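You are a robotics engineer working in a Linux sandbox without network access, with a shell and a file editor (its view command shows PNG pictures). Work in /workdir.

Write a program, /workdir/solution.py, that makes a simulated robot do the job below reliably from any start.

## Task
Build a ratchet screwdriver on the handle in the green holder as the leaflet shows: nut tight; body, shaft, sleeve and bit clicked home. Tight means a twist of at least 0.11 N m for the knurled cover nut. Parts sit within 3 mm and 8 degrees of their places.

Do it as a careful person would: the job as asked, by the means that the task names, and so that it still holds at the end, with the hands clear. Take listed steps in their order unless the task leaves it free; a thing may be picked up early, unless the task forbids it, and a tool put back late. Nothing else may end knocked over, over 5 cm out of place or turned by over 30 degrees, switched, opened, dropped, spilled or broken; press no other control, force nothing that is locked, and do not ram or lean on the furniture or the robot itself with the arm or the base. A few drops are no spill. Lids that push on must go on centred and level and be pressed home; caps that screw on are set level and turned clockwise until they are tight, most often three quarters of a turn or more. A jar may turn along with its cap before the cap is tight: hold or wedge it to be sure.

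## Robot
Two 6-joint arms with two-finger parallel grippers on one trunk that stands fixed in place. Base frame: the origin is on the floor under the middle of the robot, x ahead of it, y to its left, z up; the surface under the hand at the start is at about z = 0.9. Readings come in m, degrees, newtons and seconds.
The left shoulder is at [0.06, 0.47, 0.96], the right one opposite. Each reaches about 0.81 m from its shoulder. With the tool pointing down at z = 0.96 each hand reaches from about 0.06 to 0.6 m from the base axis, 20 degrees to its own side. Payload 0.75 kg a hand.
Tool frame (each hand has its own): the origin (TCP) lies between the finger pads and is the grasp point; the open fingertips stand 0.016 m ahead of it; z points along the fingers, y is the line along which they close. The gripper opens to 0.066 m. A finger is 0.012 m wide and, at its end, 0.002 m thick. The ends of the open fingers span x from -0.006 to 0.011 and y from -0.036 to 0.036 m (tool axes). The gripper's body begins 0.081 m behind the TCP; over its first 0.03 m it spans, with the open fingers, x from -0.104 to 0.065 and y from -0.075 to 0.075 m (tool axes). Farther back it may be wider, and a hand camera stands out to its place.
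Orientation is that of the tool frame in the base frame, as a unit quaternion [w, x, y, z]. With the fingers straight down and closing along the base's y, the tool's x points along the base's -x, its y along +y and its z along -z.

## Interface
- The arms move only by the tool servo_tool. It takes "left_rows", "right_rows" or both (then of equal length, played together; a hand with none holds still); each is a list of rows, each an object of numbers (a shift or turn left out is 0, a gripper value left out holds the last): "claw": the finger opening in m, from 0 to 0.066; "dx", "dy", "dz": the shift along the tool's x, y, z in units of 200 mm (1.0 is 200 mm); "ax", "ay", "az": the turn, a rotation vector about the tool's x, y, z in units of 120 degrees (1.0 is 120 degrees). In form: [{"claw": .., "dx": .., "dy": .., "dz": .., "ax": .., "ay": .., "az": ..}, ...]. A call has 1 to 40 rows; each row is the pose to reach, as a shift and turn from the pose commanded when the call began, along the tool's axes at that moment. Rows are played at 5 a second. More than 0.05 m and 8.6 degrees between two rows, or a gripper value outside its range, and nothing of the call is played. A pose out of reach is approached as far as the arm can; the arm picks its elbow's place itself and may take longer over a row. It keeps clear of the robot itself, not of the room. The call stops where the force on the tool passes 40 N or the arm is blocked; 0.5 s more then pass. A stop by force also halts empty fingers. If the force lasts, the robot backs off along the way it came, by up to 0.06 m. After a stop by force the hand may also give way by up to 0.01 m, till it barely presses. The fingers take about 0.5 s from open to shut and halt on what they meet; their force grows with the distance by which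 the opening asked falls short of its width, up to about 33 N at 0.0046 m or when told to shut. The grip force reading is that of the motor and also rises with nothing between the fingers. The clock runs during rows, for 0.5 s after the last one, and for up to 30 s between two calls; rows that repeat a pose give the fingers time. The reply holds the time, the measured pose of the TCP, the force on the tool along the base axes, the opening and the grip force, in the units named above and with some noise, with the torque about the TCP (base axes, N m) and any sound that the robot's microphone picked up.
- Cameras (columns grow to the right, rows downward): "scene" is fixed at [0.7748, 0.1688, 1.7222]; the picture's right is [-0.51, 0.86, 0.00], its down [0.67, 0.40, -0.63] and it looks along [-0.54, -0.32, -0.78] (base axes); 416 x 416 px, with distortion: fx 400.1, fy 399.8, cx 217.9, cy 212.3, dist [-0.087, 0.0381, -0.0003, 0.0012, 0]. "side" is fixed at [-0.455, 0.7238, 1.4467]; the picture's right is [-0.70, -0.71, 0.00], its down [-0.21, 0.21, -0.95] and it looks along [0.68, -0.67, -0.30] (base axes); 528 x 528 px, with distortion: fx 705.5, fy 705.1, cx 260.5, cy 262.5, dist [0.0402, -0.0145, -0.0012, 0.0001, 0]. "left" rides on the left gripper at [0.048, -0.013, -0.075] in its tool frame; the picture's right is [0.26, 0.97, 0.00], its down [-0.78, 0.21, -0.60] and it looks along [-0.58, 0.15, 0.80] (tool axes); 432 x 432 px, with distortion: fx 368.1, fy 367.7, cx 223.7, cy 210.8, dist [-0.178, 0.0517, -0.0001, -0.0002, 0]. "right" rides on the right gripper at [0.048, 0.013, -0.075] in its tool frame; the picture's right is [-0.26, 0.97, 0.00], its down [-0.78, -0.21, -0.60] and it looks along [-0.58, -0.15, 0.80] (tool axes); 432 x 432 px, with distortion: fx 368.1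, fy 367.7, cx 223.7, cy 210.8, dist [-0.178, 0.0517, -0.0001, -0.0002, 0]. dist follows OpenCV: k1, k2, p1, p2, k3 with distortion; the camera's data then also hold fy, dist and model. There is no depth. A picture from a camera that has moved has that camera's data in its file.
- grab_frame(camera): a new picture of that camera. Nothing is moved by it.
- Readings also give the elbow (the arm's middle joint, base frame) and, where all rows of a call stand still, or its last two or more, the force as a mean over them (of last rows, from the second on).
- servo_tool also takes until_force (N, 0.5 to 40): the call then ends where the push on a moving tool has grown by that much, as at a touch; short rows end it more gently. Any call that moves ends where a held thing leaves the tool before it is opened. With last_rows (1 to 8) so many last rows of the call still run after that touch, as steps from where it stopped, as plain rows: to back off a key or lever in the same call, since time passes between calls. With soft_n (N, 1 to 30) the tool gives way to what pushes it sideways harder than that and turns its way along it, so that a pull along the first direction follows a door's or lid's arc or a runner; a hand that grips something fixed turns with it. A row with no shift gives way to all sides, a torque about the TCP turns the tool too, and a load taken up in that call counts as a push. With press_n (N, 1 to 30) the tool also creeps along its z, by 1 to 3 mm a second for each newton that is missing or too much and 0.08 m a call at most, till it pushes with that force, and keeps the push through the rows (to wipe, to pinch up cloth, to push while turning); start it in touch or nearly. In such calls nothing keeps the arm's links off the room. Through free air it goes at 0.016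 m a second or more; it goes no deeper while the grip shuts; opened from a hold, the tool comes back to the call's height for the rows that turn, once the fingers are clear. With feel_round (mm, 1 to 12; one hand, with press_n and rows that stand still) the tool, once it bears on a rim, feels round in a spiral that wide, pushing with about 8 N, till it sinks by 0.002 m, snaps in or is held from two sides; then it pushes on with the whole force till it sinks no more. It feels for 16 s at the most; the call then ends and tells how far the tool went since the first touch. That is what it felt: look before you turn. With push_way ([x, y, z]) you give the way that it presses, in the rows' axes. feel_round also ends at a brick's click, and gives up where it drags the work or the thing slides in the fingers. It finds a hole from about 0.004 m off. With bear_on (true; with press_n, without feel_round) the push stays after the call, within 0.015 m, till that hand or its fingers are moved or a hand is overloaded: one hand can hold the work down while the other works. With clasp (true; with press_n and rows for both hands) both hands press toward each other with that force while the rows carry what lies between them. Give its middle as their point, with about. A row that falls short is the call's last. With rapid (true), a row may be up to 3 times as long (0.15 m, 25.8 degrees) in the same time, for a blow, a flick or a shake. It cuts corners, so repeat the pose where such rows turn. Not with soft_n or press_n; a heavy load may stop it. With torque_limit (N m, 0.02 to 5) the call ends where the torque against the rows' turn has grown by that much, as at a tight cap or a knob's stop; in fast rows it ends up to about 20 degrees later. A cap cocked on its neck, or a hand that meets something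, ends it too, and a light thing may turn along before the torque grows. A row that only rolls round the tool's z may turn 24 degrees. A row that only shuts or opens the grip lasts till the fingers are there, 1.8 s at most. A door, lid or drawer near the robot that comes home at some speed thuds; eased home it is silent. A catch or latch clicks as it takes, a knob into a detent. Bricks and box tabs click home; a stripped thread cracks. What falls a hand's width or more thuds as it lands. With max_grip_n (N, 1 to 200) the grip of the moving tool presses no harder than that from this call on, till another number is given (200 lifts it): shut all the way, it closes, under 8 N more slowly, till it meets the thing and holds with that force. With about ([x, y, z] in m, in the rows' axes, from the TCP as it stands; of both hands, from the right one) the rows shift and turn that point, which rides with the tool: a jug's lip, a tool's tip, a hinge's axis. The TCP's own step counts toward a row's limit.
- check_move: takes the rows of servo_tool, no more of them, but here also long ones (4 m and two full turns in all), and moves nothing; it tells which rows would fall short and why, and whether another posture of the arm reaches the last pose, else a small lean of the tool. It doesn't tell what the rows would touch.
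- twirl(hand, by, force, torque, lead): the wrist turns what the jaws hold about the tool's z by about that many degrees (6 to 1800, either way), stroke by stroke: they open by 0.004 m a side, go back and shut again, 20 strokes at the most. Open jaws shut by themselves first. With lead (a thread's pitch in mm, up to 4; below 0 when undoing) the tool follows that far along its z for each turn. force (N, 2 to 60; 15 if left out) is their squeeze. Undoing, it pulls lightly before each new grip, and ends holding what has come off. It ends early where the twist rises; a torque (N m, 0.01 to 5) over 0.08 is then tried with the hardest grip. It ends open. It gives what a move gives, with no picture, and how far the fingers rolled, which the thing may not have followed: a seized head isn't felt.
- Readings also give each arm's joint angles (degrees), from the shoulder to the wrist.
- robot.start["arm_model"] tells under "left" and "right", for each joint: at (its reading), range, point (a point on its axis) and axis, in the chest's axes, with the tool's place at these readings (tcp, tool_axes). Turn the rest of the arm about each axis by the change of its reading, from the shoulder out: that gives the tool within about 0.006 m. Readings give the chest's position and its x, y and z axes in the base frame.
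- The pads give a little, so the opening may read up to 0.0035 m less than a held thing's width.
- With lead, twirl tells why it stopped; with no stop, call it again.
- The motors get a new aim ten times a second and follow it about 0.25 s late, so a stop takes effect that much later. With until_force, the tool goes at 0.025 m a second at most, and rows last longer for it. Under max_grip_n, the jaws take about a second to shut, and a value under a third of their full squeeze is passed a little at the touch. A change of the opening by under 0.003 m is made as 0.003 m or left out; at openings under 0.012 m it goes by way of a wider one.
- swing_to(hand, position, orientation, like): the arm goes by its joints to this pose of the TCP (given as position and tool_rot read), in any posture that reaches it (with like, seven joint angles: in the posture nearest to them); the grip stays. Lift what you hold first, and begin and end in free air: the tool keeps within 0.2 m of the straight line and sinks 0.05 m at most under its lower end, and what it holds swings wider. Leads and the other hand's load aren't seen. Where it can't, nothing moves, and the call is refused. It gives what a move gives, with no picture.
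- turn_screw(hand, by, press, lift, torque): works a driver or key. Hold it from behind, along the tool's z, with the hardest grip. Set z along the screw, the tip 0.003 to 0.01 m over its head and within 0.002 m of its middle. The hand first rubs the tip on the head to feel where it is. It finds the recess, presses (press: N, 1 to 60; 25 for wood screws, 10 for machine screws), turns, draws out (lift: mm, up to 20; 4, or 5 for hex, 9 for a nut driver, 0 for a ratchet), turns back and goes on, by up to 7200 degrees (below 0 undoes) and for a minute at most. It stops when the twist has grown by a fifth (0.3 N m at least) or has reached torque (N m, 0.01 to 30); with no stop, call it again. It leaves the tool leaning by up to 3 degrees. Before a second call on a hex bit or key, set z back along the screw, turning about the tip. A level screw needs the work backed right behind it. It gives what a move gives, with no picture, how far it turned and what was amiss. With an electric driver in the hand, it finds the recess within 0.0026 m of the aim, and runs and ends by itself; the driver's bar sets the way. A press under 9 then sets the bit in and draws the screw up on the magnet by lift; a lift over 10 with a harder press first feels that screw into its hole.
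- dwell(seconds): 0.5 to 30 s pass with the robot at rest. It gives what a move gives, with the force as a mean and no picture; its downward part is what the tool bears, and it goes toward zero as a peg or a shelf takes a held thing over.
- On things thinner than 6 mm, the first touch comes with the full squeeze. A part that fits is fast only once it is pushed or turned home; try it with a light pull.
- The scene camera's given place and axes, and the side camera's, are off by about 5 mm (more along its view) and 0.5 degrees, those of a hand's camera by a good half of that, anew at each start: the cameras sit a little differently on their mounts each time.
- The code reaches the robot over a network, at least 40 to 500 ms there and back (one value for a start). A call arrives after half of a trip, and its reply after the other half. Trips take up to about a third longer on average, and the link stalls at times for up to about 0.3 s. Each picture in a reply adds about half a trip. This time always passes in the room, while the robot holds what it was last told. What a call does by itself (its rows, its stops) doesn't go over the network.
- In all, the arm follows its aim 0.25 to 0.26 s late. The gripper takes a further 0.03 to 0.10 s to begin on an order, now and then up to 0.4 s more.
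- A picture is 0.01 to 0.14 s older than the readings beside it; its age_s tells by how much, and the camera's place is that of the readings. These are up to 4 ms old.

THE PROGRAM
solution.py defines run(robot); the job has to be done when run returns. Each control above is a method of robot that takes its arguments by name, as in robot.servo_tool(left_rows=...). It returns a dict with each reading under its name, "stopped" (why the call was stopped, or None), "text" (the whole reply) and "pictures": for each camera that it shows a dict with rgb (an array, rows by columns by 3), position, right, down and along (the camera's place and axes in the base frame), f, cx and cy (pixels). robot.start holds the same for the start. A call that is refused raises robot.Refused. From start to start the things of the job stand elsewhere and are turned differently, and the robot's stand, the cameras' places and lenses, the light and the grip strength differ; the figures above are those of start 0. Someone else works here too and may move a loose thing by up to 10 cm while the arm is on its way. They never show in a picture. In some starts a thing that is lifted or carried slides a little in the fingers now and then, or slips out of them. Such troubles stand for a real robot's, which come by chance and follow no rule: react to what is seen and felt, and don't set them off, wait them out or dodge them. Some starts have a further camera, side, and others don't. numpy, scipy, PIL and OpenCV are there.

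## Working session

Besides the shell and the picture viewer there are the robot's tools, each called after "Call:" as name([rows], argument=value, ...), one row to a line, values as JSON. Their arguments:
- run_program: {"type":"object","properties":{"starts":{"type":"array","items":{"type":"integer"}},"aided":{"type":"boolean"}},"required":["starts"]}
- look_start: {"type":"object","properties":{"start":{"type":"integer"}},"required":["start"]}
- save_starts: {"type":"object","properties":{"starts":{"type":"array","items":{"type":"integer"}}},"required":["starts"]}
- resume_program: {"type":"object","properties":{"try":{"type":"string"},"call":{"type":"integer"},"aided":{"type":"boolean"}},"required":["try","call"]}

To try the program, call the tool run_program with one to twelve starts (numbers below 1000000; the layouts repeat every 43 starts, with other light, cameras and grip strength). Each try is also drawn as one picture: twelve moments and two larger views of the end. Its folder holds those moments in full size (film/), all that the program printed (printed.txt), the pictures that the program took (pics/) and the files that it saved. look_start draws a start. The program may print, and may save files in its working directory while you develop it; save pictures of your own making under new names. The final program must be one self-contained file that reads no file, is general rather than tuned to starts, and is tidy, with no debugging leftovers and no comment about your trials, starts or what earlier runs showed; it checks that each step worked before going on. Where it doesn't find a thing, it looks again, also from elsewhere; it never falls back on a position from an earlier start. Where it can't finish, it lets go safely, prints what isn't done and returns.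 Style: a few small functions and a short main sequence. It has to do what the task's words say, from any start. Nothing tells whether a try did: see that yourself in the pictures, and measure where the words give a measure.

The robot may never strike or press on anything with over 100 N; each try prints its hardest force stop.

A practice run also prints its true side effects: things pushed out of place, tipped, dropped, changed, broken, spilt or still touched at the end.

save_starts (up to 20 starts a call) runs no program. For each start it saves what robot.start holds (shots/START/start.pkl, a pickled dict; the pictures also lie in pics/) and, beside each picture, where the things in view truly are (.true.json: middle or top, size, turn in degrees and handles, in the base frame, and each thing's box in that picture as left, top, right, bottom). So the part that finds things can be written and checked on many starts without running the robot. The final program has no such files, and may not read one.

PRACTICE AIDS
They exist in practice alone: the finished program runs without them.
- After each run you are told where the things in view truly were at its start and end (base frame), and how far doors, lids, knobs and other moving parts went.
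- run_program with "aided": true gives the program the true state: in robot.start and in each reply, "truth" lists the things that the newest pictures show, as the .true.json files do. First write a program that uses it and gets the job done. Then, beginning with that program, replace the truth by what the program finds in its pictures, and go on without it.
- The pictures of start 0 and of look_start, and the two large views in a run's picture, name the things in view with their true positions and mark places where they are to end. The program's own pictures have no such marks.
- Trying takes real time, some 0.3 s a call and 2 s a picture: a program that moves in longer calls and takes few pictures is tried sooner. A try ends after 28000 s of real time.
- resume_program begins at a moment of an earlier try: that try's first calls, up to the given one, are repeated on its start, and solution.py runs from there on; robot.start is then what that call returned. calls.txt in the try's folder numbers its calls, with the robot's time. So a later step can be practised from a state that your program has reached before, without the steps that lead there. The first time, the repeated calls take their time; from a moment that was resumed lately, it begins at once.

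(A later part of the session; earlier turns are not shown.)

```bash
cd /workdir/src; wc -l *.py; cat mk.sh; cat a_geo.py b_vis.py c_mod.py
```

```text
  114 a_geo.py
  253 b_vis.py
   91 c_mod.py
  173 d_hand.py
  100 e_bench.py
  163 f_plan.py
  177 g_look.py
  216 h_work.py
  101 x_dbg.py
 1388 total
cd /workdir/src; cat a_geo.py b_vis.py c_mod.py d_hand.py e_bench.py f_plan.py g_look.py h_work.py > ../dev/libx.py; cat ../dev/libx.py "$@" > ../solution.py; python -c "import ast;ast.parse(open('../solution.py').read())"
"""Builds the ratchet screwdriver on the handle in the green holder.

Poses are 4x4 matrices in the base frame, in metres; the sizes of things are in millimetres.
"""
from collections import namedtuple
from contextlib import suppress
from copy import copy
from itertools import combinations, product

import cv2
import numpy as np
from scipy.spatial import ConvexHull
from scipy.spatial.transform import Rotation

MM, DEG = 1e-3, np.pi / 180
UNITS = np.repeat([MM, DEG], 3)
TABLE = 0.9


class Mishap(Exception):
    """A step that has not worked."""


def require(condition, trouble):
    if not condition:
        raise Mishap(trouble)


# ---------------------------------------------------------------- poses

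def turn(vector):
    return cv2.Rodrigues(np.asarray(vector, float))[0]


def frame(place=(0, 0, 0), axes=np.eye(3)):
    pose = np.eye(4)
    pose[:3, :3], pose[:3, 3] = axes, place
    return pose


def shift(x=0, y=0, z=0):
    return frame(np.array([x, y, z]) * MM)


def spin(x=0, y=0, z=0):
    return frame(axes=turn(np.array([x, y, z]) * DEG))


def inv(pose):
    return frame(-pose[:3, :3].T @ pose[:3, 3], pose[:3, :3].T)


def apply(pose, points):
    return points @ pose[:3, :3].T + pose[:3, 3]


def nudged(pose, change):
    """The pose shifted and turned about its own origin by a 6-vector in its parent's axes."""
    return frame(pose[:3, 3] + change[:3], turn(change[3:]) @ pose[:3, :3])


def change(start, end):
    return np.r_[end[:3, 3] - start[:3, 3], Rotation.from_matrix(end[:3, :3] @ start[:3, :3].T).as_rotvec()]


def between(start, end, step, angle):
    """Poses along the straight way from start to end, at most step mm and angle degrees apart."""
    whole = change(start, end)
    count = int(max(np.linalg.norm(whole[:3]) / (step * MM), np.linalg.norm(whole[3:]) / (angle * DEG))) + 1
    return [nudged(start, whole * (k + 1) / count) for k in range(count)]


def azimuth(vector):
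    return np.arctan2(vector[1], vector[0]) / DEG


def turned(pose, step):
    """The pose turned about its own z in steps of so many degrees."""
    return np.array([pose @ spin(z=angle) for angle in range(0, 360, step)])


def grid(xs, ys, step, z=TABLE):
    return np.array([*product(np.arange(*xs, step * MM), np.arange(*ys, step * MM), [z])])


# ---------------------------------------------------------------- the arms' kinematics

SHOULDER = {'left': np.array([0.06, 0.47, 0.96]), 'right': np.array([0.06, -0.47, 0.96])}
UPPER_ARM, FOREARM, WRIST_TO_TCP, ELBOW_BEND = 0.3059, 0.3, 0.1997, 11.25 * DEG


def forward(side, q):
    waist = turn([0, 0, q[0]])
    upper, fore = waist @ turn([0, q[1] + ELBOW_BEND, 0]), waist @ turn([0, q[1] + q[2], 0])
    axes = fore @ turn([0, 0, q[3]]) @ turn([0, q[4], 0]) @ turn([0, 0, q[5]])
    return frame(SHOULDER[side] + upper[:, 2] * UPPER_ARM + fore[:, 2] * FOREARM + axes[:, 2] * WRIST_TO_TCP, axes)


def joints(side, pose):
    """The joint angles for a pose of the TCP, or for a stack of them; beyond reach, those of the stretched arm."""
    x, y, z = (pose[..., :3, 3] - pose[..., :3, 2] * WRIST_TO_TCP - SHOULDER[side]).T
    elbow = np.arccos(np.clip((x * x + y * y + z * z - UPPER_ARM ** 2 - FOREARM ** 2) / (2 * UPPER_ARM * FOREARM), -1, 1))
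    waist = np.arctan2(y, x)
    upper = np.arctan2(np.hypot(x, y), z) - np.arctan2(FOREARM * np.sin(elbow), UPPER_ARM + FOREARM * np.cos(elbow))
    cw, sw, cf, sf = np.cos(waist), np.sin(waist), np.cos(upper + elbow), np.sin(upper + elbow)
    fore = np.array([[cw * cf, sw * cf, -sf], [-sw, cw, 0 * cw], [cw * sf, sw * sf, cf]])
    w = np.einsum('ij...,kj...->ik...', fore, pose[..., :3, :3].T)
    return np.array([waist, upper - ELBOW_BEND, elbow + ELBOW_BEND,
                     np.arctan2(w[1, 2], w[0, 2]), np.arccos(np.clip(w[2, 2], -1, 1)), np.arctan2(w[2, 1], -w[2, 0])]).T


def pointing(heading, lean):
    """Fingers down, leaning out along the heading by lean degrees, with the camera behind them."""
    return spin(z=heading) @ spin(y=180 - lean)


# ---------------------------------------------------------------- shapes, and fitting them to pictures

def polygon(radius, z, count=20, start=0):
    angles = start * DEG + np.arange(count) * 2 * np.pi / count
    return np.c_[radius * np.cos(angles), radius * np.sin(angles), np.full(count, z)]


def hexagon(flats, z):
    return polygon(flats / np.sqrt(3), z, 6, 30)


def oblong(x, y, z):
    return np.array([[x, y, z], [-x, y, z], [-x, -y, z], [x, -y, z]], float)


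class Shape:
    """The edges of a rigid thing, the convex blocks that it fills, points on their skin and the holes in their tops."""

    def __init__(self):
        self.lines, self.rings, self.walls, self.blocks, self.holes = [], [], [], [], []
        self.skin = np.zeros((0, 3))

    def mask(self):
        """The same without edges: it only hides other things."""
        mask = Shape()
        mask.blocks, mask.skin = self.blocks, self.skin
        return mask

    def path(self, points):
        self.lines += list(zip(points[:-1] * MM, points[1:] * MM))
        return self

    def loop(self, points):
        return self.path(np.r_[points, points[:1]])

    def ring(self, radius, z, at=(0, 0)):
        self.rings.append((radius * MM, np.array([*at, z]) * MM))
        return self

    def block(self, *points):
        hull = ConvexHull(np.vstack(points) * MM)
        self.blocks.append(np.unique(hull.equations.round(7), axis=0))
        corners = hull.points[hull.simplices]
        skin = np.linspace(corners, np.roll(corners, 1, 1), 10).reshape(-1, 3)
        self.skin = np.vstack([self.skin, hull.points, skin[np.unique(skin // (5 * MM), axis=0, return_index=True)[1]]])
        return self

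    def hole(self, mouth):
        self.holes.append((ConvexHull(mouth[:, :2] * MM).equations, mouth[0, 2] * MM))
        return self

    def cylinder(self, radius, low, high):
        self.walls.append((radius * MM, low * MM, high * MM))
        return self.block(polygon(radius, low), polygon(radius, high))

    def prism(self, low, high):
        self.lines += list(zip(low * MM, high * MM))
        return self.block(low, high)

    def edges(self, eye, step):
        """Points along the edges and the outline as seen from eye, and the edges' directions."""
        points, ways, lines = [np.zeros((0, 3))], [np.zeros((0, 3))], list(self.lines)
        for radius, low, high in self.walls:
            if radius < np.hypot(*eye[:2]):
                for a in np.arctan2(eye[1], eye[0]) + np.arccos(radius / np.hypot(*eye[:2])) * np.array([1, -1]):
                    lines.append(tuple(np.array([radius * np.cos(a), radius * np.sin(a), z]) for z in (low, high)))
        for a, b in lines:
            count = int(np.clip(np.linalg.norm(b - a) / step, 1, 60))
            points.append(a + np.outer((np.arange(count) + 0.5) / count, b - a))
            ways.append(np.tile((b - a) / np.linalg.norm(b - a), (count, 1)))
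        for radius, middle in self.rings:
            circle = polygon(1, 0, int(np.clip(2 * np.pi * radius / step, 10, 72)))
            points.append(circle * radius + middle)
            ways.append(circle[:, [1, 0, 2]] * [-1, 1, 0])
        return np.vstack(points), np.vstack(ways)

    def hides(self, eye, points, margin):
        hidden = np.zeros(len(points), bool)
        for planes in self.blocks:
            a, b = planes[:, :3] @ eye + planes[:, 3] - margin, points @ planes[:, :3].T + planes[:, 3] - margin
            cut = a / np.where(a == b, 1, a - b)
            enter, leave = np.where((a > 0) & (b <= 0), cut, 0).max(1), np.where((a <= 0) & (b > 0), cut, 1).min(1)
            hidden |= ~((a > 0) & (b > 0)).any(1) & (enter < leave)
        for sides, z in self.holes:
            mouth = points + (eye - points) * ((z - points[:, 2]) / (eye[2] - points[:, 2]))[:, None]
            inside = [(p[:, :2] @ sides[:, :2].T + sides[:, 2]).max(1) < 0.1 * MM for p in (points, mouth)]
            hidden &= ~((points[:, 2] < z) & inside[0] & inside[1] & (eye[2] > z))
        return hidden

    def distance(self, points):
        """Roughly how far outside the shape each point lies."""
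        return np.min([(points @ planes[:, :3].T + planes[:, 3]).max(1) for planes in self.blocks], axis=0)


class Picture:
    def __init__(self, data):
        self.rgb, self.size = data['rgb'], len(data['rgb'])
        self.lens = np.array([[data['f'], 0, data['cx']], [0, data['fy'], data['cy']], [0, 0, 1]])
        self.distortion = np.asarray(data['dist'], float)
        axes = np.array([data['right'], data['down'], data['along']]).T
        self.pose = frame(data['position'], Rotation.from_matrix(axes).as_matrix())
        self.smooth = cv2.GaussianBlur(self.rgb.astype(np.float32) + 25, (0, 0), 0.7)
        self.free, self.maps = np.ones((self.size, self.size), bool), {}

    def pixels(self, points):
        x, y = (points[..., k] / np.maximum(points[..., 2], 1e-3) for k in (0, 1))
        k1, k2, p1, p2, _ = self.distortion
        r2 = np.minimum(x * x + y * y, 2)
        gain = 1 + r2 * (k1 + r2 * k2)
        gain += 2 * (p1 * y + p2 * x)
        return np.stack([x * gain + p2 * r2, y * gain + p1 * r2], -1) * self.lens.diagonal()[:2] + self.lens[:2, 2]

    def rays(self, pixels):
        flat = cv2.undistortPointsIter(np.asarray(pixels, float).reshape(-1, 1, 2), self.lens, self.distortion,
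                                       None, None, (3, 20, 1e-6))[:, 0]
        return np.c_[flat, np.ones(len(flat))]

    def colours(self, pixels):
        pixels = pixels.astype(np.float32)
        return cv2.remap(self.smooth, pixels[..., 0], pixels[..., 1], cv2.INTER_LINEAR, borderMode=cv2.BORDER_REPLICATE)

    def outline(self, shapes, spacing=4):
        """The edge points in view of [(shape, pose in the camera)]: owners, places, pixels and normals."""
        found = []
        for k, (shape, pose) in enumerate(shapes):
            eye = inv(pose)[:3, 3]
            points, ways = shape.edges(eye, spacing * np.linalg.norm(eye) / self.lens[0, 0])
            placed = apply(pose, points)
            pixels = self.pixels(placed)
            along = self.pixels(apply(pose, points + ways * 1e-4)) - pixels
            length = np.linalg.norm(along, axis=1) + 1e-9
            ok = (pixels > 3).all(1) & (pixels < self.size - 4).all(1) & (length * placed[:, 2] > 2.5e-5 * self.lens[0, 0])
            ok &= placed[:, 2] > 0.02
            for other, where in shapes:
                if ok.any():
                    margin = -0.2 * MM if other.lines or other.rings else 0.8 * MM
                    ok[ok] = ~other.hides(inv(where)[:3, 3], apply(inv(where), placed[ok]), margin)
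            found.append((np.full(ok.sum(), k), placed[ok], pixels[ok], (along[:, ::-1] * [1, -1] / length[:, None])[ok]))
        return [np.concatenate(column) for column in zip(*found)]

    def cover(self, shapes):
        """Leaves what [(shape, pose in the camera)] fill out of the ratings."""
        cells = np.mgrid[1:self.size:3, 1:self.size:3].T
        far, taken = self.rays(cells) * 3, False
        for shape, pose in shapes:
            taken |= shape.hides(inv(pose)[:3, 3], apply(inv(pose), far), 1.2 * MM)
        taken = cv2.resize(np.float32(taken).reshape(cells.shape[:2]), self.free.shape)
        self.free, self.maps = self.free & (taken == 0), {}

    def rate(self, pixels, normals, blur):
        """How well each set of pixels lies on edges with these normals, give or take blur pixels."""
        if blur not in self.maps:
            light = cv2.GaussianBlur(np.log(self.smooth), (0, 0), 0.3 + blur / 6)
            gx, gy, maps = cv2.Sobel(light, -1, 1, 0) / 8, cv2.Sobel(light, -1, 0, 1) / 8, []
            for c, s, _ in polygon(1, 0, 16)[:8]:
                edge = np.maximum(np.linalg.norm(gx * c + gy * s, axis=2) - np.linalg.norm(gx * s - gy * c, axis=2), 0)
                edge = cv2.dilate(np.float32(edge / (edge + 0.04) * self.free), np.ones((blur // 2 * 2 + 1,) * 2))
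                edge = cv2.GaussianBlur(edge, (0, 0), blur * 0.6) - 0.7 * cv2.GaussianBlur(edge, (0, 0), 4 + 2 * blur)
                maps.append(np.pad(edge * self.free, 1))
            self.maps[blur] = np.array(maps)
        ways = np.round(np.arctan2(normals[:, 1], normals[:, 0]) * 8 / np.pi).astype(int) % 8
        cells = np.clip(pixels + 1.5, 0, self.size + 1).astype(int)
        return self.maps[blur][ways, cells[..., 1], cells[..., 0]].sum(-1) / (len(ways) + 10)

    def steps(self, pixels, normals, reach):
        """The offsets along the normals of the four strongest colour steps near each pixel, and their trust."""
        offsets = np.arange(-reach - 1.5, reach + 1.6, 0.5)
        line = pixels[:, None] + normals[:, None] * offsets[None, :, None]
        profile = sum(self.colours(line + normals[:, None, ::-1] * [k, -k]) for k in (-1.2, 0, 1.2)) / 3
        rise, level = profile[:, 2:] - profile[:, :-2], profile[:, 1:-1]
        light = rise.sum(2) / level.sum(2)
        power = np.sqrt(light ** 2 + 2 * ((rise / level - light[..., None]) ** 2).sum(2))
        slope = power * level.mean(2)
        a, b, c = slope[:, :-2], slope[:, 1:-1], slope[:, 2:]
        peaks = np.where((b > a) & (b >= c), power[:, 1:-1], 0)
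        places = offsets[2:-2] + np.clip(0.25 * (a - c) / np.minimum(a - 2 * b + c, -1e-9), -1, 1)
        best = np.argsort(-peaks, 1)[:, :4]
        places, peaks = np.take_along_axis(places, best, 1), np.take_along_axis(peaks, best, 1)
        return places, peaks ** 2 / (peaks ** 2 + 0.03 ** 2) * np.sqrt(peaks / (peaks[:, :1] + 1e-9))


def linearised(picture, scene, z):
    """The outline of scene(z): owners, pixels, normals, and how the pixels move with z."""
    shapes = scene(z)
    owners, placed, pixels, normals = picture.outline(shapes)
    slopes = []
    for unit in np.eye(len(z)):
        moves = np.array([pose @ inv(old) for (_, pose), (_, old) in zip(scene(z + 1e-3 * unit), shapes)])[owners]
        slopes.append((picture.pixels(np.einsum('nij,nj->ni', moves[:, :3, :3], placed) + moves[:, :3, 3]) - pixels) / 1e-3)
    return owners, pixels, normals, np.array(slopes)


def guesses(picture, scene, count):
    """Likely values of z, by rating random ones on ever sharper edges and breeding from the best."""
    _, pixels, normals, slopes = linearised(picture, scene, np.zeros(count))
    if len(pixels) < 8:
        return []
    few, random = slice(0, None, len(pixels) // 200 + 1), np.random.default_rng(0)
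    pixels, normals, slopes = pixels[few], normals[few], slopes[:, few]
    scatter = np.median(np.linalg.norm(slopes, axis=(0, 2))) + 0.1
    best, noise = np.zeros((1, count)), 1.2
    for blur in [blur for blur in (12, 7, 4, 2) if blur <= max(scatter, 2)]:
        for _ in range(2):
            z = best[random.integers(len(best), size=1500)] + random.normal(0, noise, (1500, count))
            rates = picture.rate(pixels + np.tensordot(z, slopes, 1), normals, blur) - 0.002 * (z ** 2).sum(1)
            best, noise = z[np.argsort(-rates)[:30]], min(noise * 0.7, 1.2 * blur / scatter)
    return [best[0]]


def refined(picture, scene, z):
    """Lays the outline of scene(z) on the nearest edges. Returns a score, z, the points' owners and their match."""
    for reach in (7, 4, 2.5):
        owners, pixels, normals, slopes = linearised(picture, scene, z)
        if len(owners) < 8:
            return 0, z, owners, np.zeros(len(owners))
        places, trust = picture.steps(pixels, normals, reach)
        slopes, step = (slopes * normals).sum(2).T, np.zeros(len(z))
        for width in np.geomspace(reach * 0.6, max(0.6, reach * 0.2), 10):
            misses = places - (slopes @ step)[:, None]
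            match = trust * np.exp(-0.5 * (misses / width) ** 2)
            weights = match / (match.sum(1, keepdims=True) + 0.2) / max(1.0, width * 1.5) ** 2
            normal = slopes.T @ (slopes * weights.sum(1)[:, None]) + np.eye(len(z))
            step += np.linalg.solve(normal, slopes.T @ (weights * misses).sum(1) - z - step)
        z = z + step
    return (match.max(1).sum() - z @ z / 2) / (len(match) + 5), z, owners, match.max(1)


def fit(picture, scene, spread):
    """Adjusts x, expected near 0 within spread, till the [(shape, pose)] of scene(x) lie on the picture's edges.

    Returns a score, x, and for each edge point its shape's index and how well it is matched."""
    def scaled(z):
        return scene(z * spread)

    starts = [np.zeros(len(spread))] + guesses(picture, scaled, len(spread))
    score, z, owners, match = max((refined(picture, scaled, z) for z in starts), key=lambda result: result[0])
    return score, z * spread, owners, match


def search(picture, view, shapes, attitudes, spots, blur):
    """The poses, best first, in which a group of [(shape, pose)] suits the picture: these attitudes on these spots."""
    cells = np.clip(picture.pixels(apply(view, spots)) + 1, 0, picture.size + 1).astype(int)
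    spots, found = spots[np.pad(picture.free, 1)[cells[:, 1], cells[:, 0]]], []
    tiles = np.round(spots / (0.25 * (inv(view)[2, 3] - TABLE))) @ [1, 100, 0]
    for tile in (spots[tiles == number] for number in np.unique(tiles)):
        for attitude in attitudes:
            base = view @ frame(tile.mean(0)) @ attitude
            _, placed, _, normals = picture.outline([(shape, base @ pose) for shape, pose in shapes], 2 * blur)
            rates = picture.rate(picture.pixels(placed + (tile - tile.mean(0))[:, None] @ view[:3, :3].T), normals, blur)
            found.append((rates.max(), frame(tile[rates.argmax()]) @ attitude))
    return [pose for _, pose in sorted(found, key=lambda entry: -entry[0])]


# ---------------------------------------------------------------- the things

def body_shape():
    shape = Shape().prism(hexagon(12.7, 1), hexagon(12.7, 20)).cylinder(17.3, 20, 23.1).cylinder(15.3, 23.1, 43.2)
    shape.ring(17.3, 20).ring(17.3, 23.1).ring(15.3, 43.2).ring(14.45, 44).block(polygon(14.4, 44), polygon(14.4, 40))
    slot = np.array([[4.35, 7, 44], [4.35, 12.85, 44], [-4.35, 12.85, 44], [-4.35, 7, 44]])
    for side in ([1, 1, 1], [-1, -1, 1]):
        shape.path(slot * side).path(polygon(8.3, 44, 36, -55)[:12] * side).path(polygon(7.4, 43.1, 36, -50)[:11] * side)
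    return shape.hole(polygon(8.3, 44))


def board_shape():
    return Shape().loop(oblong(62, 140, 0)).ring(3.87, 0, SPARE_HOLE).block(oblong(62, 140, 0), oblong(62, 140, -25))


def holder_shape():
    shape = Shape().loop(oblong(37.55, 49.45, 7.8)).block(oblong(37.5, 49.5, 0), oblong(37.5, 49.5, 7.8))
    shape.cylinder(26.7, 7.8, 63.6).ring(26.7, 7.8).ring(26.7, 63.6).ring(20.35, 63.6)
    return shape.ring(4.1, 11.8, (0, 38.7)).ring(4.1, 11.8, (0, -38.7))


def handle_shape():
    shape = Shape().ring(17.0, 107).loop(hexagon(13.1, 105.5)).hole(polygon(9, 107))
    return shape.block(polygon(14, 47), polygon(14, 99)).block(polygon(17, 101), polygon(17, 107))


def leaflet_shape():
    sheet = np.array([[-95, 210, 6], [-95, -210, 6], [56, -210, 265], [56, 210, 265]], float)
    return Shape().loop(sheet).loop(oblong(96, 210, 2)).block(sheet, oblong(96, 210, 1))


def finger_shape():
    """The finger on the tool's +y side, shut."""
    near, far, thick = np.array([8.8, 0, 16.15]), np.array([-1, -0.1, 15.9]), np.array([0, 1.58, 0])
    inner, back, outer = np.array([18.7, 5.66, -36]), np.array([-22.95, 6, -45]), np.array([18.26, 23.36, -32])
    shape = Shape().path(np.array([inner, near, far, back])).path(np.array([near + thick, outer]))
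    shape.block(near, far, near + thick, far + thick, inner, back, outer, [-19, 25, -45])
    return shape.block([(x, y, z) for x, z in ((21, -38), (33, -50), (33, -70), (0, -70), (0, -38)) for y in (5, 50)])


def gripper_shape():
    """The rail, the two cameras and the wrist."""
    shape = Shape()
    for x, length, width, front, back in ((0, 32, 75, -72, -102), (48, 18, 24, -68, -95),
                                          (-65, 40, 24, -81, -128), (0, 36, 36, -100, -230)):
        shape.block(oblong(length, width, front) + [x, 0, 0], oblong(length, width, back) + [x, 0, 0])
    return shape


FINGER, GRIPPER, FOREARM_SHAPE = finger_shape(), gripper_shape(), Shape().block(polygon(37, 0, 8), polygon(37, -300, 8))
TIP = shift(3.9, 0, 16)

SHAPES = {
    'body': body_shape(),
    'bush': Shape().cylinder(7, 0.3, 11.7).ring(7, 0.3).ring(6.65, 12).ring(4.9, 12).ring(4.33, 11).hole(polygon(4.9, 12)),
    'pawl': Shape().prism(oblong(4, 2.5, 1), oblong(4, 2.5, 26)).loop(oblong(4, 2.5, 26)),
    'gear': Shape().cylinder(4, 0.8, 9).cylinder(6.95, 9, 17).cylinder(5.56, 17, 30.7).ring(6.95, 9).ring(6.95, 17)
    .ring(5.15, 31).loop(hexagon(6.6, 29.9)).hole(polygon(4.8, 31)),
    'collar': Shape().cylinder(19, 0, 13).ring(19, 0).ring(19, 13).ring(16.6, 13).ring(15.72, 11.9).ring(15.72, 0.8)
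    .hole(polygon(16.6, 13)),
    'nut': Shape().cylinder(19.4, 0, 15).ring(19.4, 0).ring(18.74, 18).ring(7.07, 18).ring(6.1, 16.85)
    .block(polygon(18.7, 18), polygon(18.7, 14)).hole(polygon(7.07, 18)),
    'shaft': Shape().prism(hexagon(6.35, 1), hexagon(6.35, 12)).cylinder(5.5, 12, 14.5).cylinder(4, 14.5, 58.4)
    .cylinder(5.3, 60, 73.2).ring(5.5, 12).ring(4, 58.4).ring(3.85, 74).ring(3.2, 73.5).hole(polygon(4.4, 74)),
    'magnet': Shape().cylinder(2.95, 0.6, 13.4).ring(2.95, 13.3),
    'sleeve': Shape().cylinder(7.5, 0.3, 28.5).ring(7.5, 0.3).ring(7.5, 28.5).ring(6.3, 30).loop(hexagon(6.6, 29))
    .hole(polygon(4.8, 30)),
    'bit': Shape().prism(hexagon(6.35, 0.5), hexagon(6.35, 14.5)).loop(hexagon(6.35, 0.3)).cylinder(2.85, 14.5, 20)
    .prism(polygon(2.85, 20, 4), polygon(0.7, 24.7, 4)),
}

# rack: its place on the board; seat: its place on the host; symmetry: degrees after which it fits again;
# grip, width, step: the height at which it is held, its width there, and the degrees between ways to hold it;
# mouth, depth: how far above the seat its foot meets the host, and where it is let go; push: the opening to click it with
Kind = namedtuple('Kind', 'name rack host seat symmetry height grip width step mouth depth push')
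KINDS = [
    Kind('body', (30, 100, -20), 'handle', (0, 0, 87), 180, 44, 32, 30.6, 15, 20, 2, 21),
    Kind('bush', (-30, 110, 0), 'body', (0, 0, 24), 30, 12, 6, 14, 15, 20, 16, None),
    Kind('pawl 1', (-30, 65, -9), 'body', (0, 10, 24), 180, 27, 16, 5, 180, 20, 7, None),
    Kind('pawl 2', (-30, 20, -9), 'body', (0, -10, 24), 180, 27, 16, 5, 180, 20, 7, None),
    Kind('gear', (30, 40, -9), 'body', (0, 0, 27), 60, 31, 22, 11.1, 15, 15, 4, None),
    Kind('collar', (30, -58, 0), 'body', (0, 0, 23.1), 360, 13, 3.5, 38, 15, 20, 0, None),
    Kind('nut', (30, -116, 0), 'body', (0, 0, 38), 30, 18, 5, 38.8, 15, 12, 4, None),
    Kind('shaft', (30, -10, -12), 'gear', (0, 0, 19), 60, 74, 62, 10.6, 15, 12, 3, 0),
    Kind('magnet', (-30, -25, -4), 'shaft', (0, 0, 65), 30, 14, 7.5, 5.9, 15, 9, 3, None),
    Kind('sleeve', (-30, -70, 0), 'shaft', (0, 0, 62), 60, 30, 18, 15, 15, 12, 2, 0),
    Kind('bit', None, 'sleeve', (0, 0, 17), 60, 25, 7, 6.35, 60, 13, 8.5, 14),
]
SPARE_HOLE = (-30, -115)
```

```bash
cd /workdir/src; cat d_hand.py e_bench.py
```

```text
# ---------------------------------------------------------------- the hands

PLAY = np.array([0.11, 1.0, 0.42, 0.17, 0.3, 0.17]) * DEG
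STIFFNESS = np.array([2.4, 2.65, 4.5, 0.9, 1.5, 0.15]) / DEG


class Hand:
    """One arm: its readings, corrected by what its camera has seen, and moves that allow for the joints' friction."""

    def __init__(self, robot, side):
        self.robot, self.side, self.reply = robot, side, robot.start
        self.aim, self.offsets, self.checked, self.clicked = self.reading(), np.zeros(6), None, False
        self.sag, self.play = np.array([0, 1.25, 0.25, 0, 0.1, 0]) * DEG, PLAY.copy()
        across = 1 if side == 'right' else -1
        self.rest = frame([0.28, -0.45 * across, 1.18]) @ pointing(0, 0)
        self.mount = shift(48.25, 12.8 * across, -74.3) @ spin(z=-165.16 * across) @ spin(y=36.65) @ spin(z=-90)
        self.mount = self.mount @ nudged(np.eye(4), self.mount_error())

    def mount_error(self):
        """How the camera sits on its mount, by the fingers in its first picture."""
        return fit(Picture(self.reply['pictures'][self.side]),
                   lambda x: self.fingers(inv(self.mount @ nudged(np.eye(4), x)), self.width(), FINGER),
                   np.array([2, 2, 4, 0.25, 0.25, 0.25]) * UNITS)[1]

    def read(self, name):
        return self.reply[f'{self.side}_{name}']

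    def reading(self):
        return frame(self.read('position'), Rotation.from_quat(np.roll(self.read('tool_rot'), -1)).as_matrix())

    def width(self):
        return self.read('gripper_width') / MM

    def angles(self):
        return joints(self.side, self.reading())

    def pose(self):
        return forward(self.side, self.angles() + self.offsets)

    def doubt(self):
        """By how many mm and degrees its pose may be off, after the way it has come since its camera checked it."""
        if self.checked is None:
            return np.repeat([6, 3], 3)
        return np.repeat([1, 0.3], 3) * min(0.5 + 0.04 * abs(self.angles() - self.checked).sum() / DEG, 4)

    def fingers(self, tool, opening, shape=FINGER.mask()):
        return [(shape, tool @ frame([0, side * opening * MM / 2, 0], np.diag([1, side, 1]))) for side in (1, -1)]

    def limbs(self, tool, opening):
        pitch, roll = joints(self.side, tool)[4:] / DEG
        wrist = tool @ frame([0, 0, -WRIST_TO_TCP]) @ spin(z=-roll) @ spin(y=-pitch)
        return self.fingers(tool, opening) + [(GRIPPER, tool), (FOREARM_SHAPE, wrist)]

    def levers(self, point):
        """How far a point of the tool moves for each joint's turn."""
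        q = self.angles() + self.offsets
        return np.array([(forward(self.side, q + 1e-5 * unit) - forward(self.side, q)) @ point[:, 3] / 1e-5
                         for unit in np.eye(6)])[:, :3]

    def snap(self):
        return Picture(self.robot.grab_frame(camera=self.side)['pictures'][self.side])

    def send(self, aims, opening=None, **options):
        for first in range(0, len(aims), 40):
            rows = []
            for aim in aims[first:first + 40]:
                amounts = change(np.eye(4), inv(self.aim) @ aim) / np.repeat([0.2, 120 * DEG], 3)
                rows.append(dict(zip(('dx', 'dy', 'dz', 'ax', 'ay', 'az'), map(float, amounts))))
                if opening is not None:
                    rows[-1]['claw'] = float(min(opening, 66) * MM)
            self.reply = self.robot.servo_tool(**{f'{self.side}_rows': rows}, **options)
            self.aim = forward(self.side, self.angles() - self.sag) if self.reply['stopped'] else aim
            self.clicked |= 'snap' in self.reply['text']
            require(not self.reply['stopped'], self.reply['stopped'])

    def swing(self, pose):
        """Through free air to a pose; this also makes sure where the arm is told to be."""
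        rotation = np.roll(Rotation.from_matrix(pose[:3, :3]).as_quat(), 1)
        like = np.insert(joints(self.side, pose) / DEG, 2, 0)
        self.reply = self.robot.swing_to(hand=self.side, position=pose[:3, 3].tolist(), orientation=rotation.tolist(),
                                         like=like.tolist())
        self.aim = pose

    def grip(self, opening, force=200):
        self.send([self.aim] * 2, opening, max_grip_n=force)
        return self.width()

    def drive(self, goals, opening=None, learn=True):
        """Through joint angles: each joint is led by its play in the way it turns, and at the end eased again."""
        ways = np.clip(np.diff([self.angles(), *goals], axis=0) / (0.03 * DEG), -1, 1)
        for k in range(1, len(ways)):
            ways[k] = np.where(ways[k] == 0, ways[k - 1], ways[k])
        aims = [goal - self.sag + way * self.play for goal, way in zip(goals, ways)]
        aims = [forward(self.side, q) for q in aims + [aims[-1]] * 2 + [goals[-1] - self.sag]]
        self.send([aim for pair in zip([self.aim] + aims, aims) for aim in between(*pair, 48, 8.4)], opening)
        require(abs(self.angles() - goals[-1]).max() < 6 * DEG, 'the arm has not got there')
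        if learn:
            lesson = np.array([0.2, 0.5, 0.25, 0.2, 0.25, 0.2]) * (self.angles() - goals[-1]) * (abs(ways[-1]) == 1)
            self.sag += 0.55 * lesson
            self.play = np.clip(self.play - 0.45 * lesson * ways[-1], 0.5 * PLAY, 1.7 * PLAY)

    def way(self, poses, step):
        """Poses along straight ways from here through the given ones, turning as the joints would."""
        way = []
        for start, end in zip((self.pose(), *poses), poses):
            first, last = joints(self.side, start), joints(self.side, end)
            count = int(max(np.linalg.norm(end[:3, 3] - start[:3, 3]) / MM, 4 * abs(last - first).max() / DEG) / step) + 1
            for place, q in zip(np.linspace(start[:3, 3], end[:3, 3], count + 1)[1:], np.linspace(first, last, count + 1)[1:]):
                way.append(frame(place, forward(self.side, q)[:3, :3]))
        return np.array(way)

    def move(self, *poses, step=20, opening=None, learn=True):
        self.drive(joints(self.side, self.way(poses, step)) - self.offsets, opening, learn)

    def rise(self, height):
        self.move(shift(z=height) @ self.pose(), step=5)

    def finest_joints(self, point):
        """The shoulder, for the height, and the two joints that move a point of the tool sideways most finely."""
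        levers = self.levers(point)
        lengths = np.linalg.norm(levers, axis=1) + 1e-6
        coarseness = PLAY * lengths / MM + 0.08 / lengths
        return max(([1, *pair] for pair in combinations((0, 2, 3, 4), 2)),
                   key=lambda trio: abs(np.linalg.det(levers[trio])) / lengths[trio].prod() / coarseness[trio[1:]].sum())

    def settle(self, goal, point, within, slack=1):
        """Brings a point of the tool to its goal: within so many mm sideways, and slack mm in height.

        The joints stick and slip, so the last bit is tried with few of them, from a run-up, till it fits."""
        for count in range(20):
            trio, miss = self.finest_joints(point), change(self.pose() @ point, goal @ point)
            per_mm = MM / np.linalg.norm(self.levers(point)[trio], axis=1)
            misses = np.linalg.solve(self.levers(point)[trio].T, miss[:3]) / per_mm
            needed = abs(misses) > np.array([slack, within, within]) * max(1, count / 10)
            if (abs(misses) > [5, 3, 3]).any() or np.linalg.norm(miss[3:]) > 1.3 * DEG:
                self.move(goal)
            elif needed.any():
                run_up = -np.sign(misses) * [0, 2.4, 2.4] * (abs(misses) < 1.4)
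                self.drive([self.angles() + step * needed * per_mm @ np.eye(6)[trio] for step in (run_up, run_up, misses)])
            else:
                break

    def above(self, goal, point):
        return (self.pose() @ point - goal @ point)[2, 3] / MM

    def dip(self, goal, point):
        """Down by the shoulder alone, so that no other joint slips, to the goal's height or till held up."""
        per_mm = np.eye(6)[1] * MM / np.linalg.norm(self.levers(point)[1])
        for extra in (0, 1.5, 3):
            rest = self.above(goal, point)
            if rest > 0.5:
                self.drive([self.angles() + per_mm * (rest + extra) * share for share in (0.3, 0.6, 1)], learn=False)

    def enter(self, goal, point):
        """Lines up a point of the tool so that the shoulder alone takes it through its goal, and does so."""
        per_mm = np.eye(6)[1] * MM / np.linalg.norm(self.levers(point)[1])
        self.settle(forward(self.side, joints(self.side, goal) - 4 * per_mm), point, 0.3, 2)
        self.dip(shift(z=-2) @ goal, point)

    def sink(self, goal, point):
        """Straight down in short stages to the goal or till held up."""
        extra = 0
        while (rest := self.above(goal, point)) > 0.8 and extra < 7:
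            self.move(shift(z=max(rest - 5, 0) - extra) @ goal, step=2, learn=False)
            extra = 0 if rest - self.above(goal, point) > 1 else extra + 2.5

    def press(self, point, force):
        """Pushes straight down with a point of the tool, each joint led by its share of the load, and eases again."""
        load = -self.levers(point)[:, 2] * force / STIFFNESS + np.eye(6)[1] * self.play
        for shares in ((0.2, 0.4, 0.6, 0.8, 1, 1, 1, 1), (0.6, 0.3, 0)):
            self.send([forward(self.side, self.angles() - self.sag + load * share) for share in shares])


# ---------------------------------------------------------------- what is known of the bench

class Thing:
    """Something rigid, whose pose is kept relative to what carries it."""

    def __init__(self, name, shape, parent=None, local=np.eye(4), kind=None):
        self.name, self.shape, self.parent, self.local, self.kind = name, shape, parent, local, kind
        self.known = False

    def pose(self):
        return self.parent.pose() @ self.local if self.parent else self.local

    def root(self):
        return self.parent.root() if isinstance(self.parent, Thing) else self

    def points(self):
        return apply(self.pose(), self.shape.skin)

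    def put(self, parent, pose):
        self.parent, self.local = parent, inv(parent.pose()) @ pose if parent else pose


class Bench:
    def __init__(self, robot):
        self.robot, self.left, self.right = robot, Hand(robot, 'left'), Hand(robot, 'right')
        self.hands = self.right, self.left
        self.board, self.holder = Thing('board', board_shape()), Thing('holder', holder_shape())
        self.leaflet = Thing('leaflet', leaflet_shape())
        self.handle = Thing('handle', handle_shape(), self.holder, shift(z=8))
        self.parts = [Thing(kind.name, SHAPES[kind.name.split()[0]], kind.rack and self.board, shift(*kind.rack or ()), kind)
                      for kind in KINDS]
        self.things = [self.board, self.holder, self.leaflet, self.handle, *self.parts]

    def known(self, but=None):
        return [thing for thing in self.things if thing.known and thing is not but]

    def host(self, part):
        return next(thing for thing in self.things if thing.name == part.kind.host)

    def seat(self, part):
        return self.host(part).pose() @ shift(*part.kind.seat)

    def finished(self, but):
        """A copy with the other parts on their seats."""
        later = copy(self)
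        later.things = [copy(thing) if thing.kind and thing is not but else thing for thing in self.things]
        for part in later.known(but):
            if part.kind:
                part.parent, part.local = later.host(part), shift(*part.kind.seat)
        return later

    def on_board(self, points):
        """How many mm inside the board's outline the points lie."""
        return (np.array([62, 140]) - abs(apply(inv(self.board.pose()), points)[..., :2]) / MM).min(-1)

    def ground(self, points):
        """The spots on the table or on the board at these points."""
        return np.c_[points[:, :2], np.where(self.on_board(points) > 0, self.board.pose()[2, 3], TABLE)]


class Obstacles:
    """Things that the hands have to keep clear of."""

    def __init__(self, things):
        self.shapes = [(thing.shape, thing.pose()) for thing in things]
        self.large = [(shape, inv(pose)) for shape, pose in self.shapes if np.ptp(shape.skin, axis=0).max() > 0.09]
        self.points, self.rooms = np.vstack([np.zeros((0, 3)), *(thing.points() for thing in things)]), {}

    def room(self, hand, tool, opening, load=None):
        """The gap in mm between them and the hand with its load, less an allowance that grows away from the fingertips."""
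        def least(gaps, points):
            allowance = np.minimum(0.06 * np.linalg.norm(points - (tool @ TIP)[:3, 3], axis=1), 10 * MM)
            return (gaps - allowance).min(initial=1) / MM

        key = hand.side, opening, (tool.round(5) + 0).tobytes()
        if key not in self.rooms:
            limbs = hand.limbs(tool, opening) + ([(load.shape, tool @ load.local)] if load else [])
            own = np.vstack([apply(pose, shape.skin) for shape, pose in limbs])
            gaps = [least(own[:, 2] - TABLE, own)] + [least(shape.distance(apply(back, own)), own) for shape, back in self.large]
            for shape, pose in limbs:
                local = apply(inv(pose), self.points)
                near = ((local > shape.skin.min(0) - 0.03) & (local < shape.skin.max(0) + 0.03)).all(1)
                gaps.append(least(shape.distance(local[near]), self.points[near]))
            self.rooms[key] = min(gaps)
        return self.rooms[key]

    def near(self, pose):
        """Their points near a pose, other than those of the board."""
        return self.points[(abs(self.points - pose[:3, 3]).max(1) < 0.09) & (abs(self.points[:, 2] - TABLE - 0.025) > 1e-4)]

    def seen(self, hand, tool, points):
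        """Which of the points the hand's camera would see with the fingers open."""
        camera = tool @ hand.mount
        local = apply(inv(camera), points)
        seen = abs(local[:, :2]).max(1) < 0.52 * local[:, 2]
        for shape, pose in self.shapes + hand.fingers(tool, 66):
            seen[seen] = ~shape.hides((inv(pose) @ camera)[:3, 3], apply(inv(pose), points[seen]), -0.2 * MM)
        return seen
```

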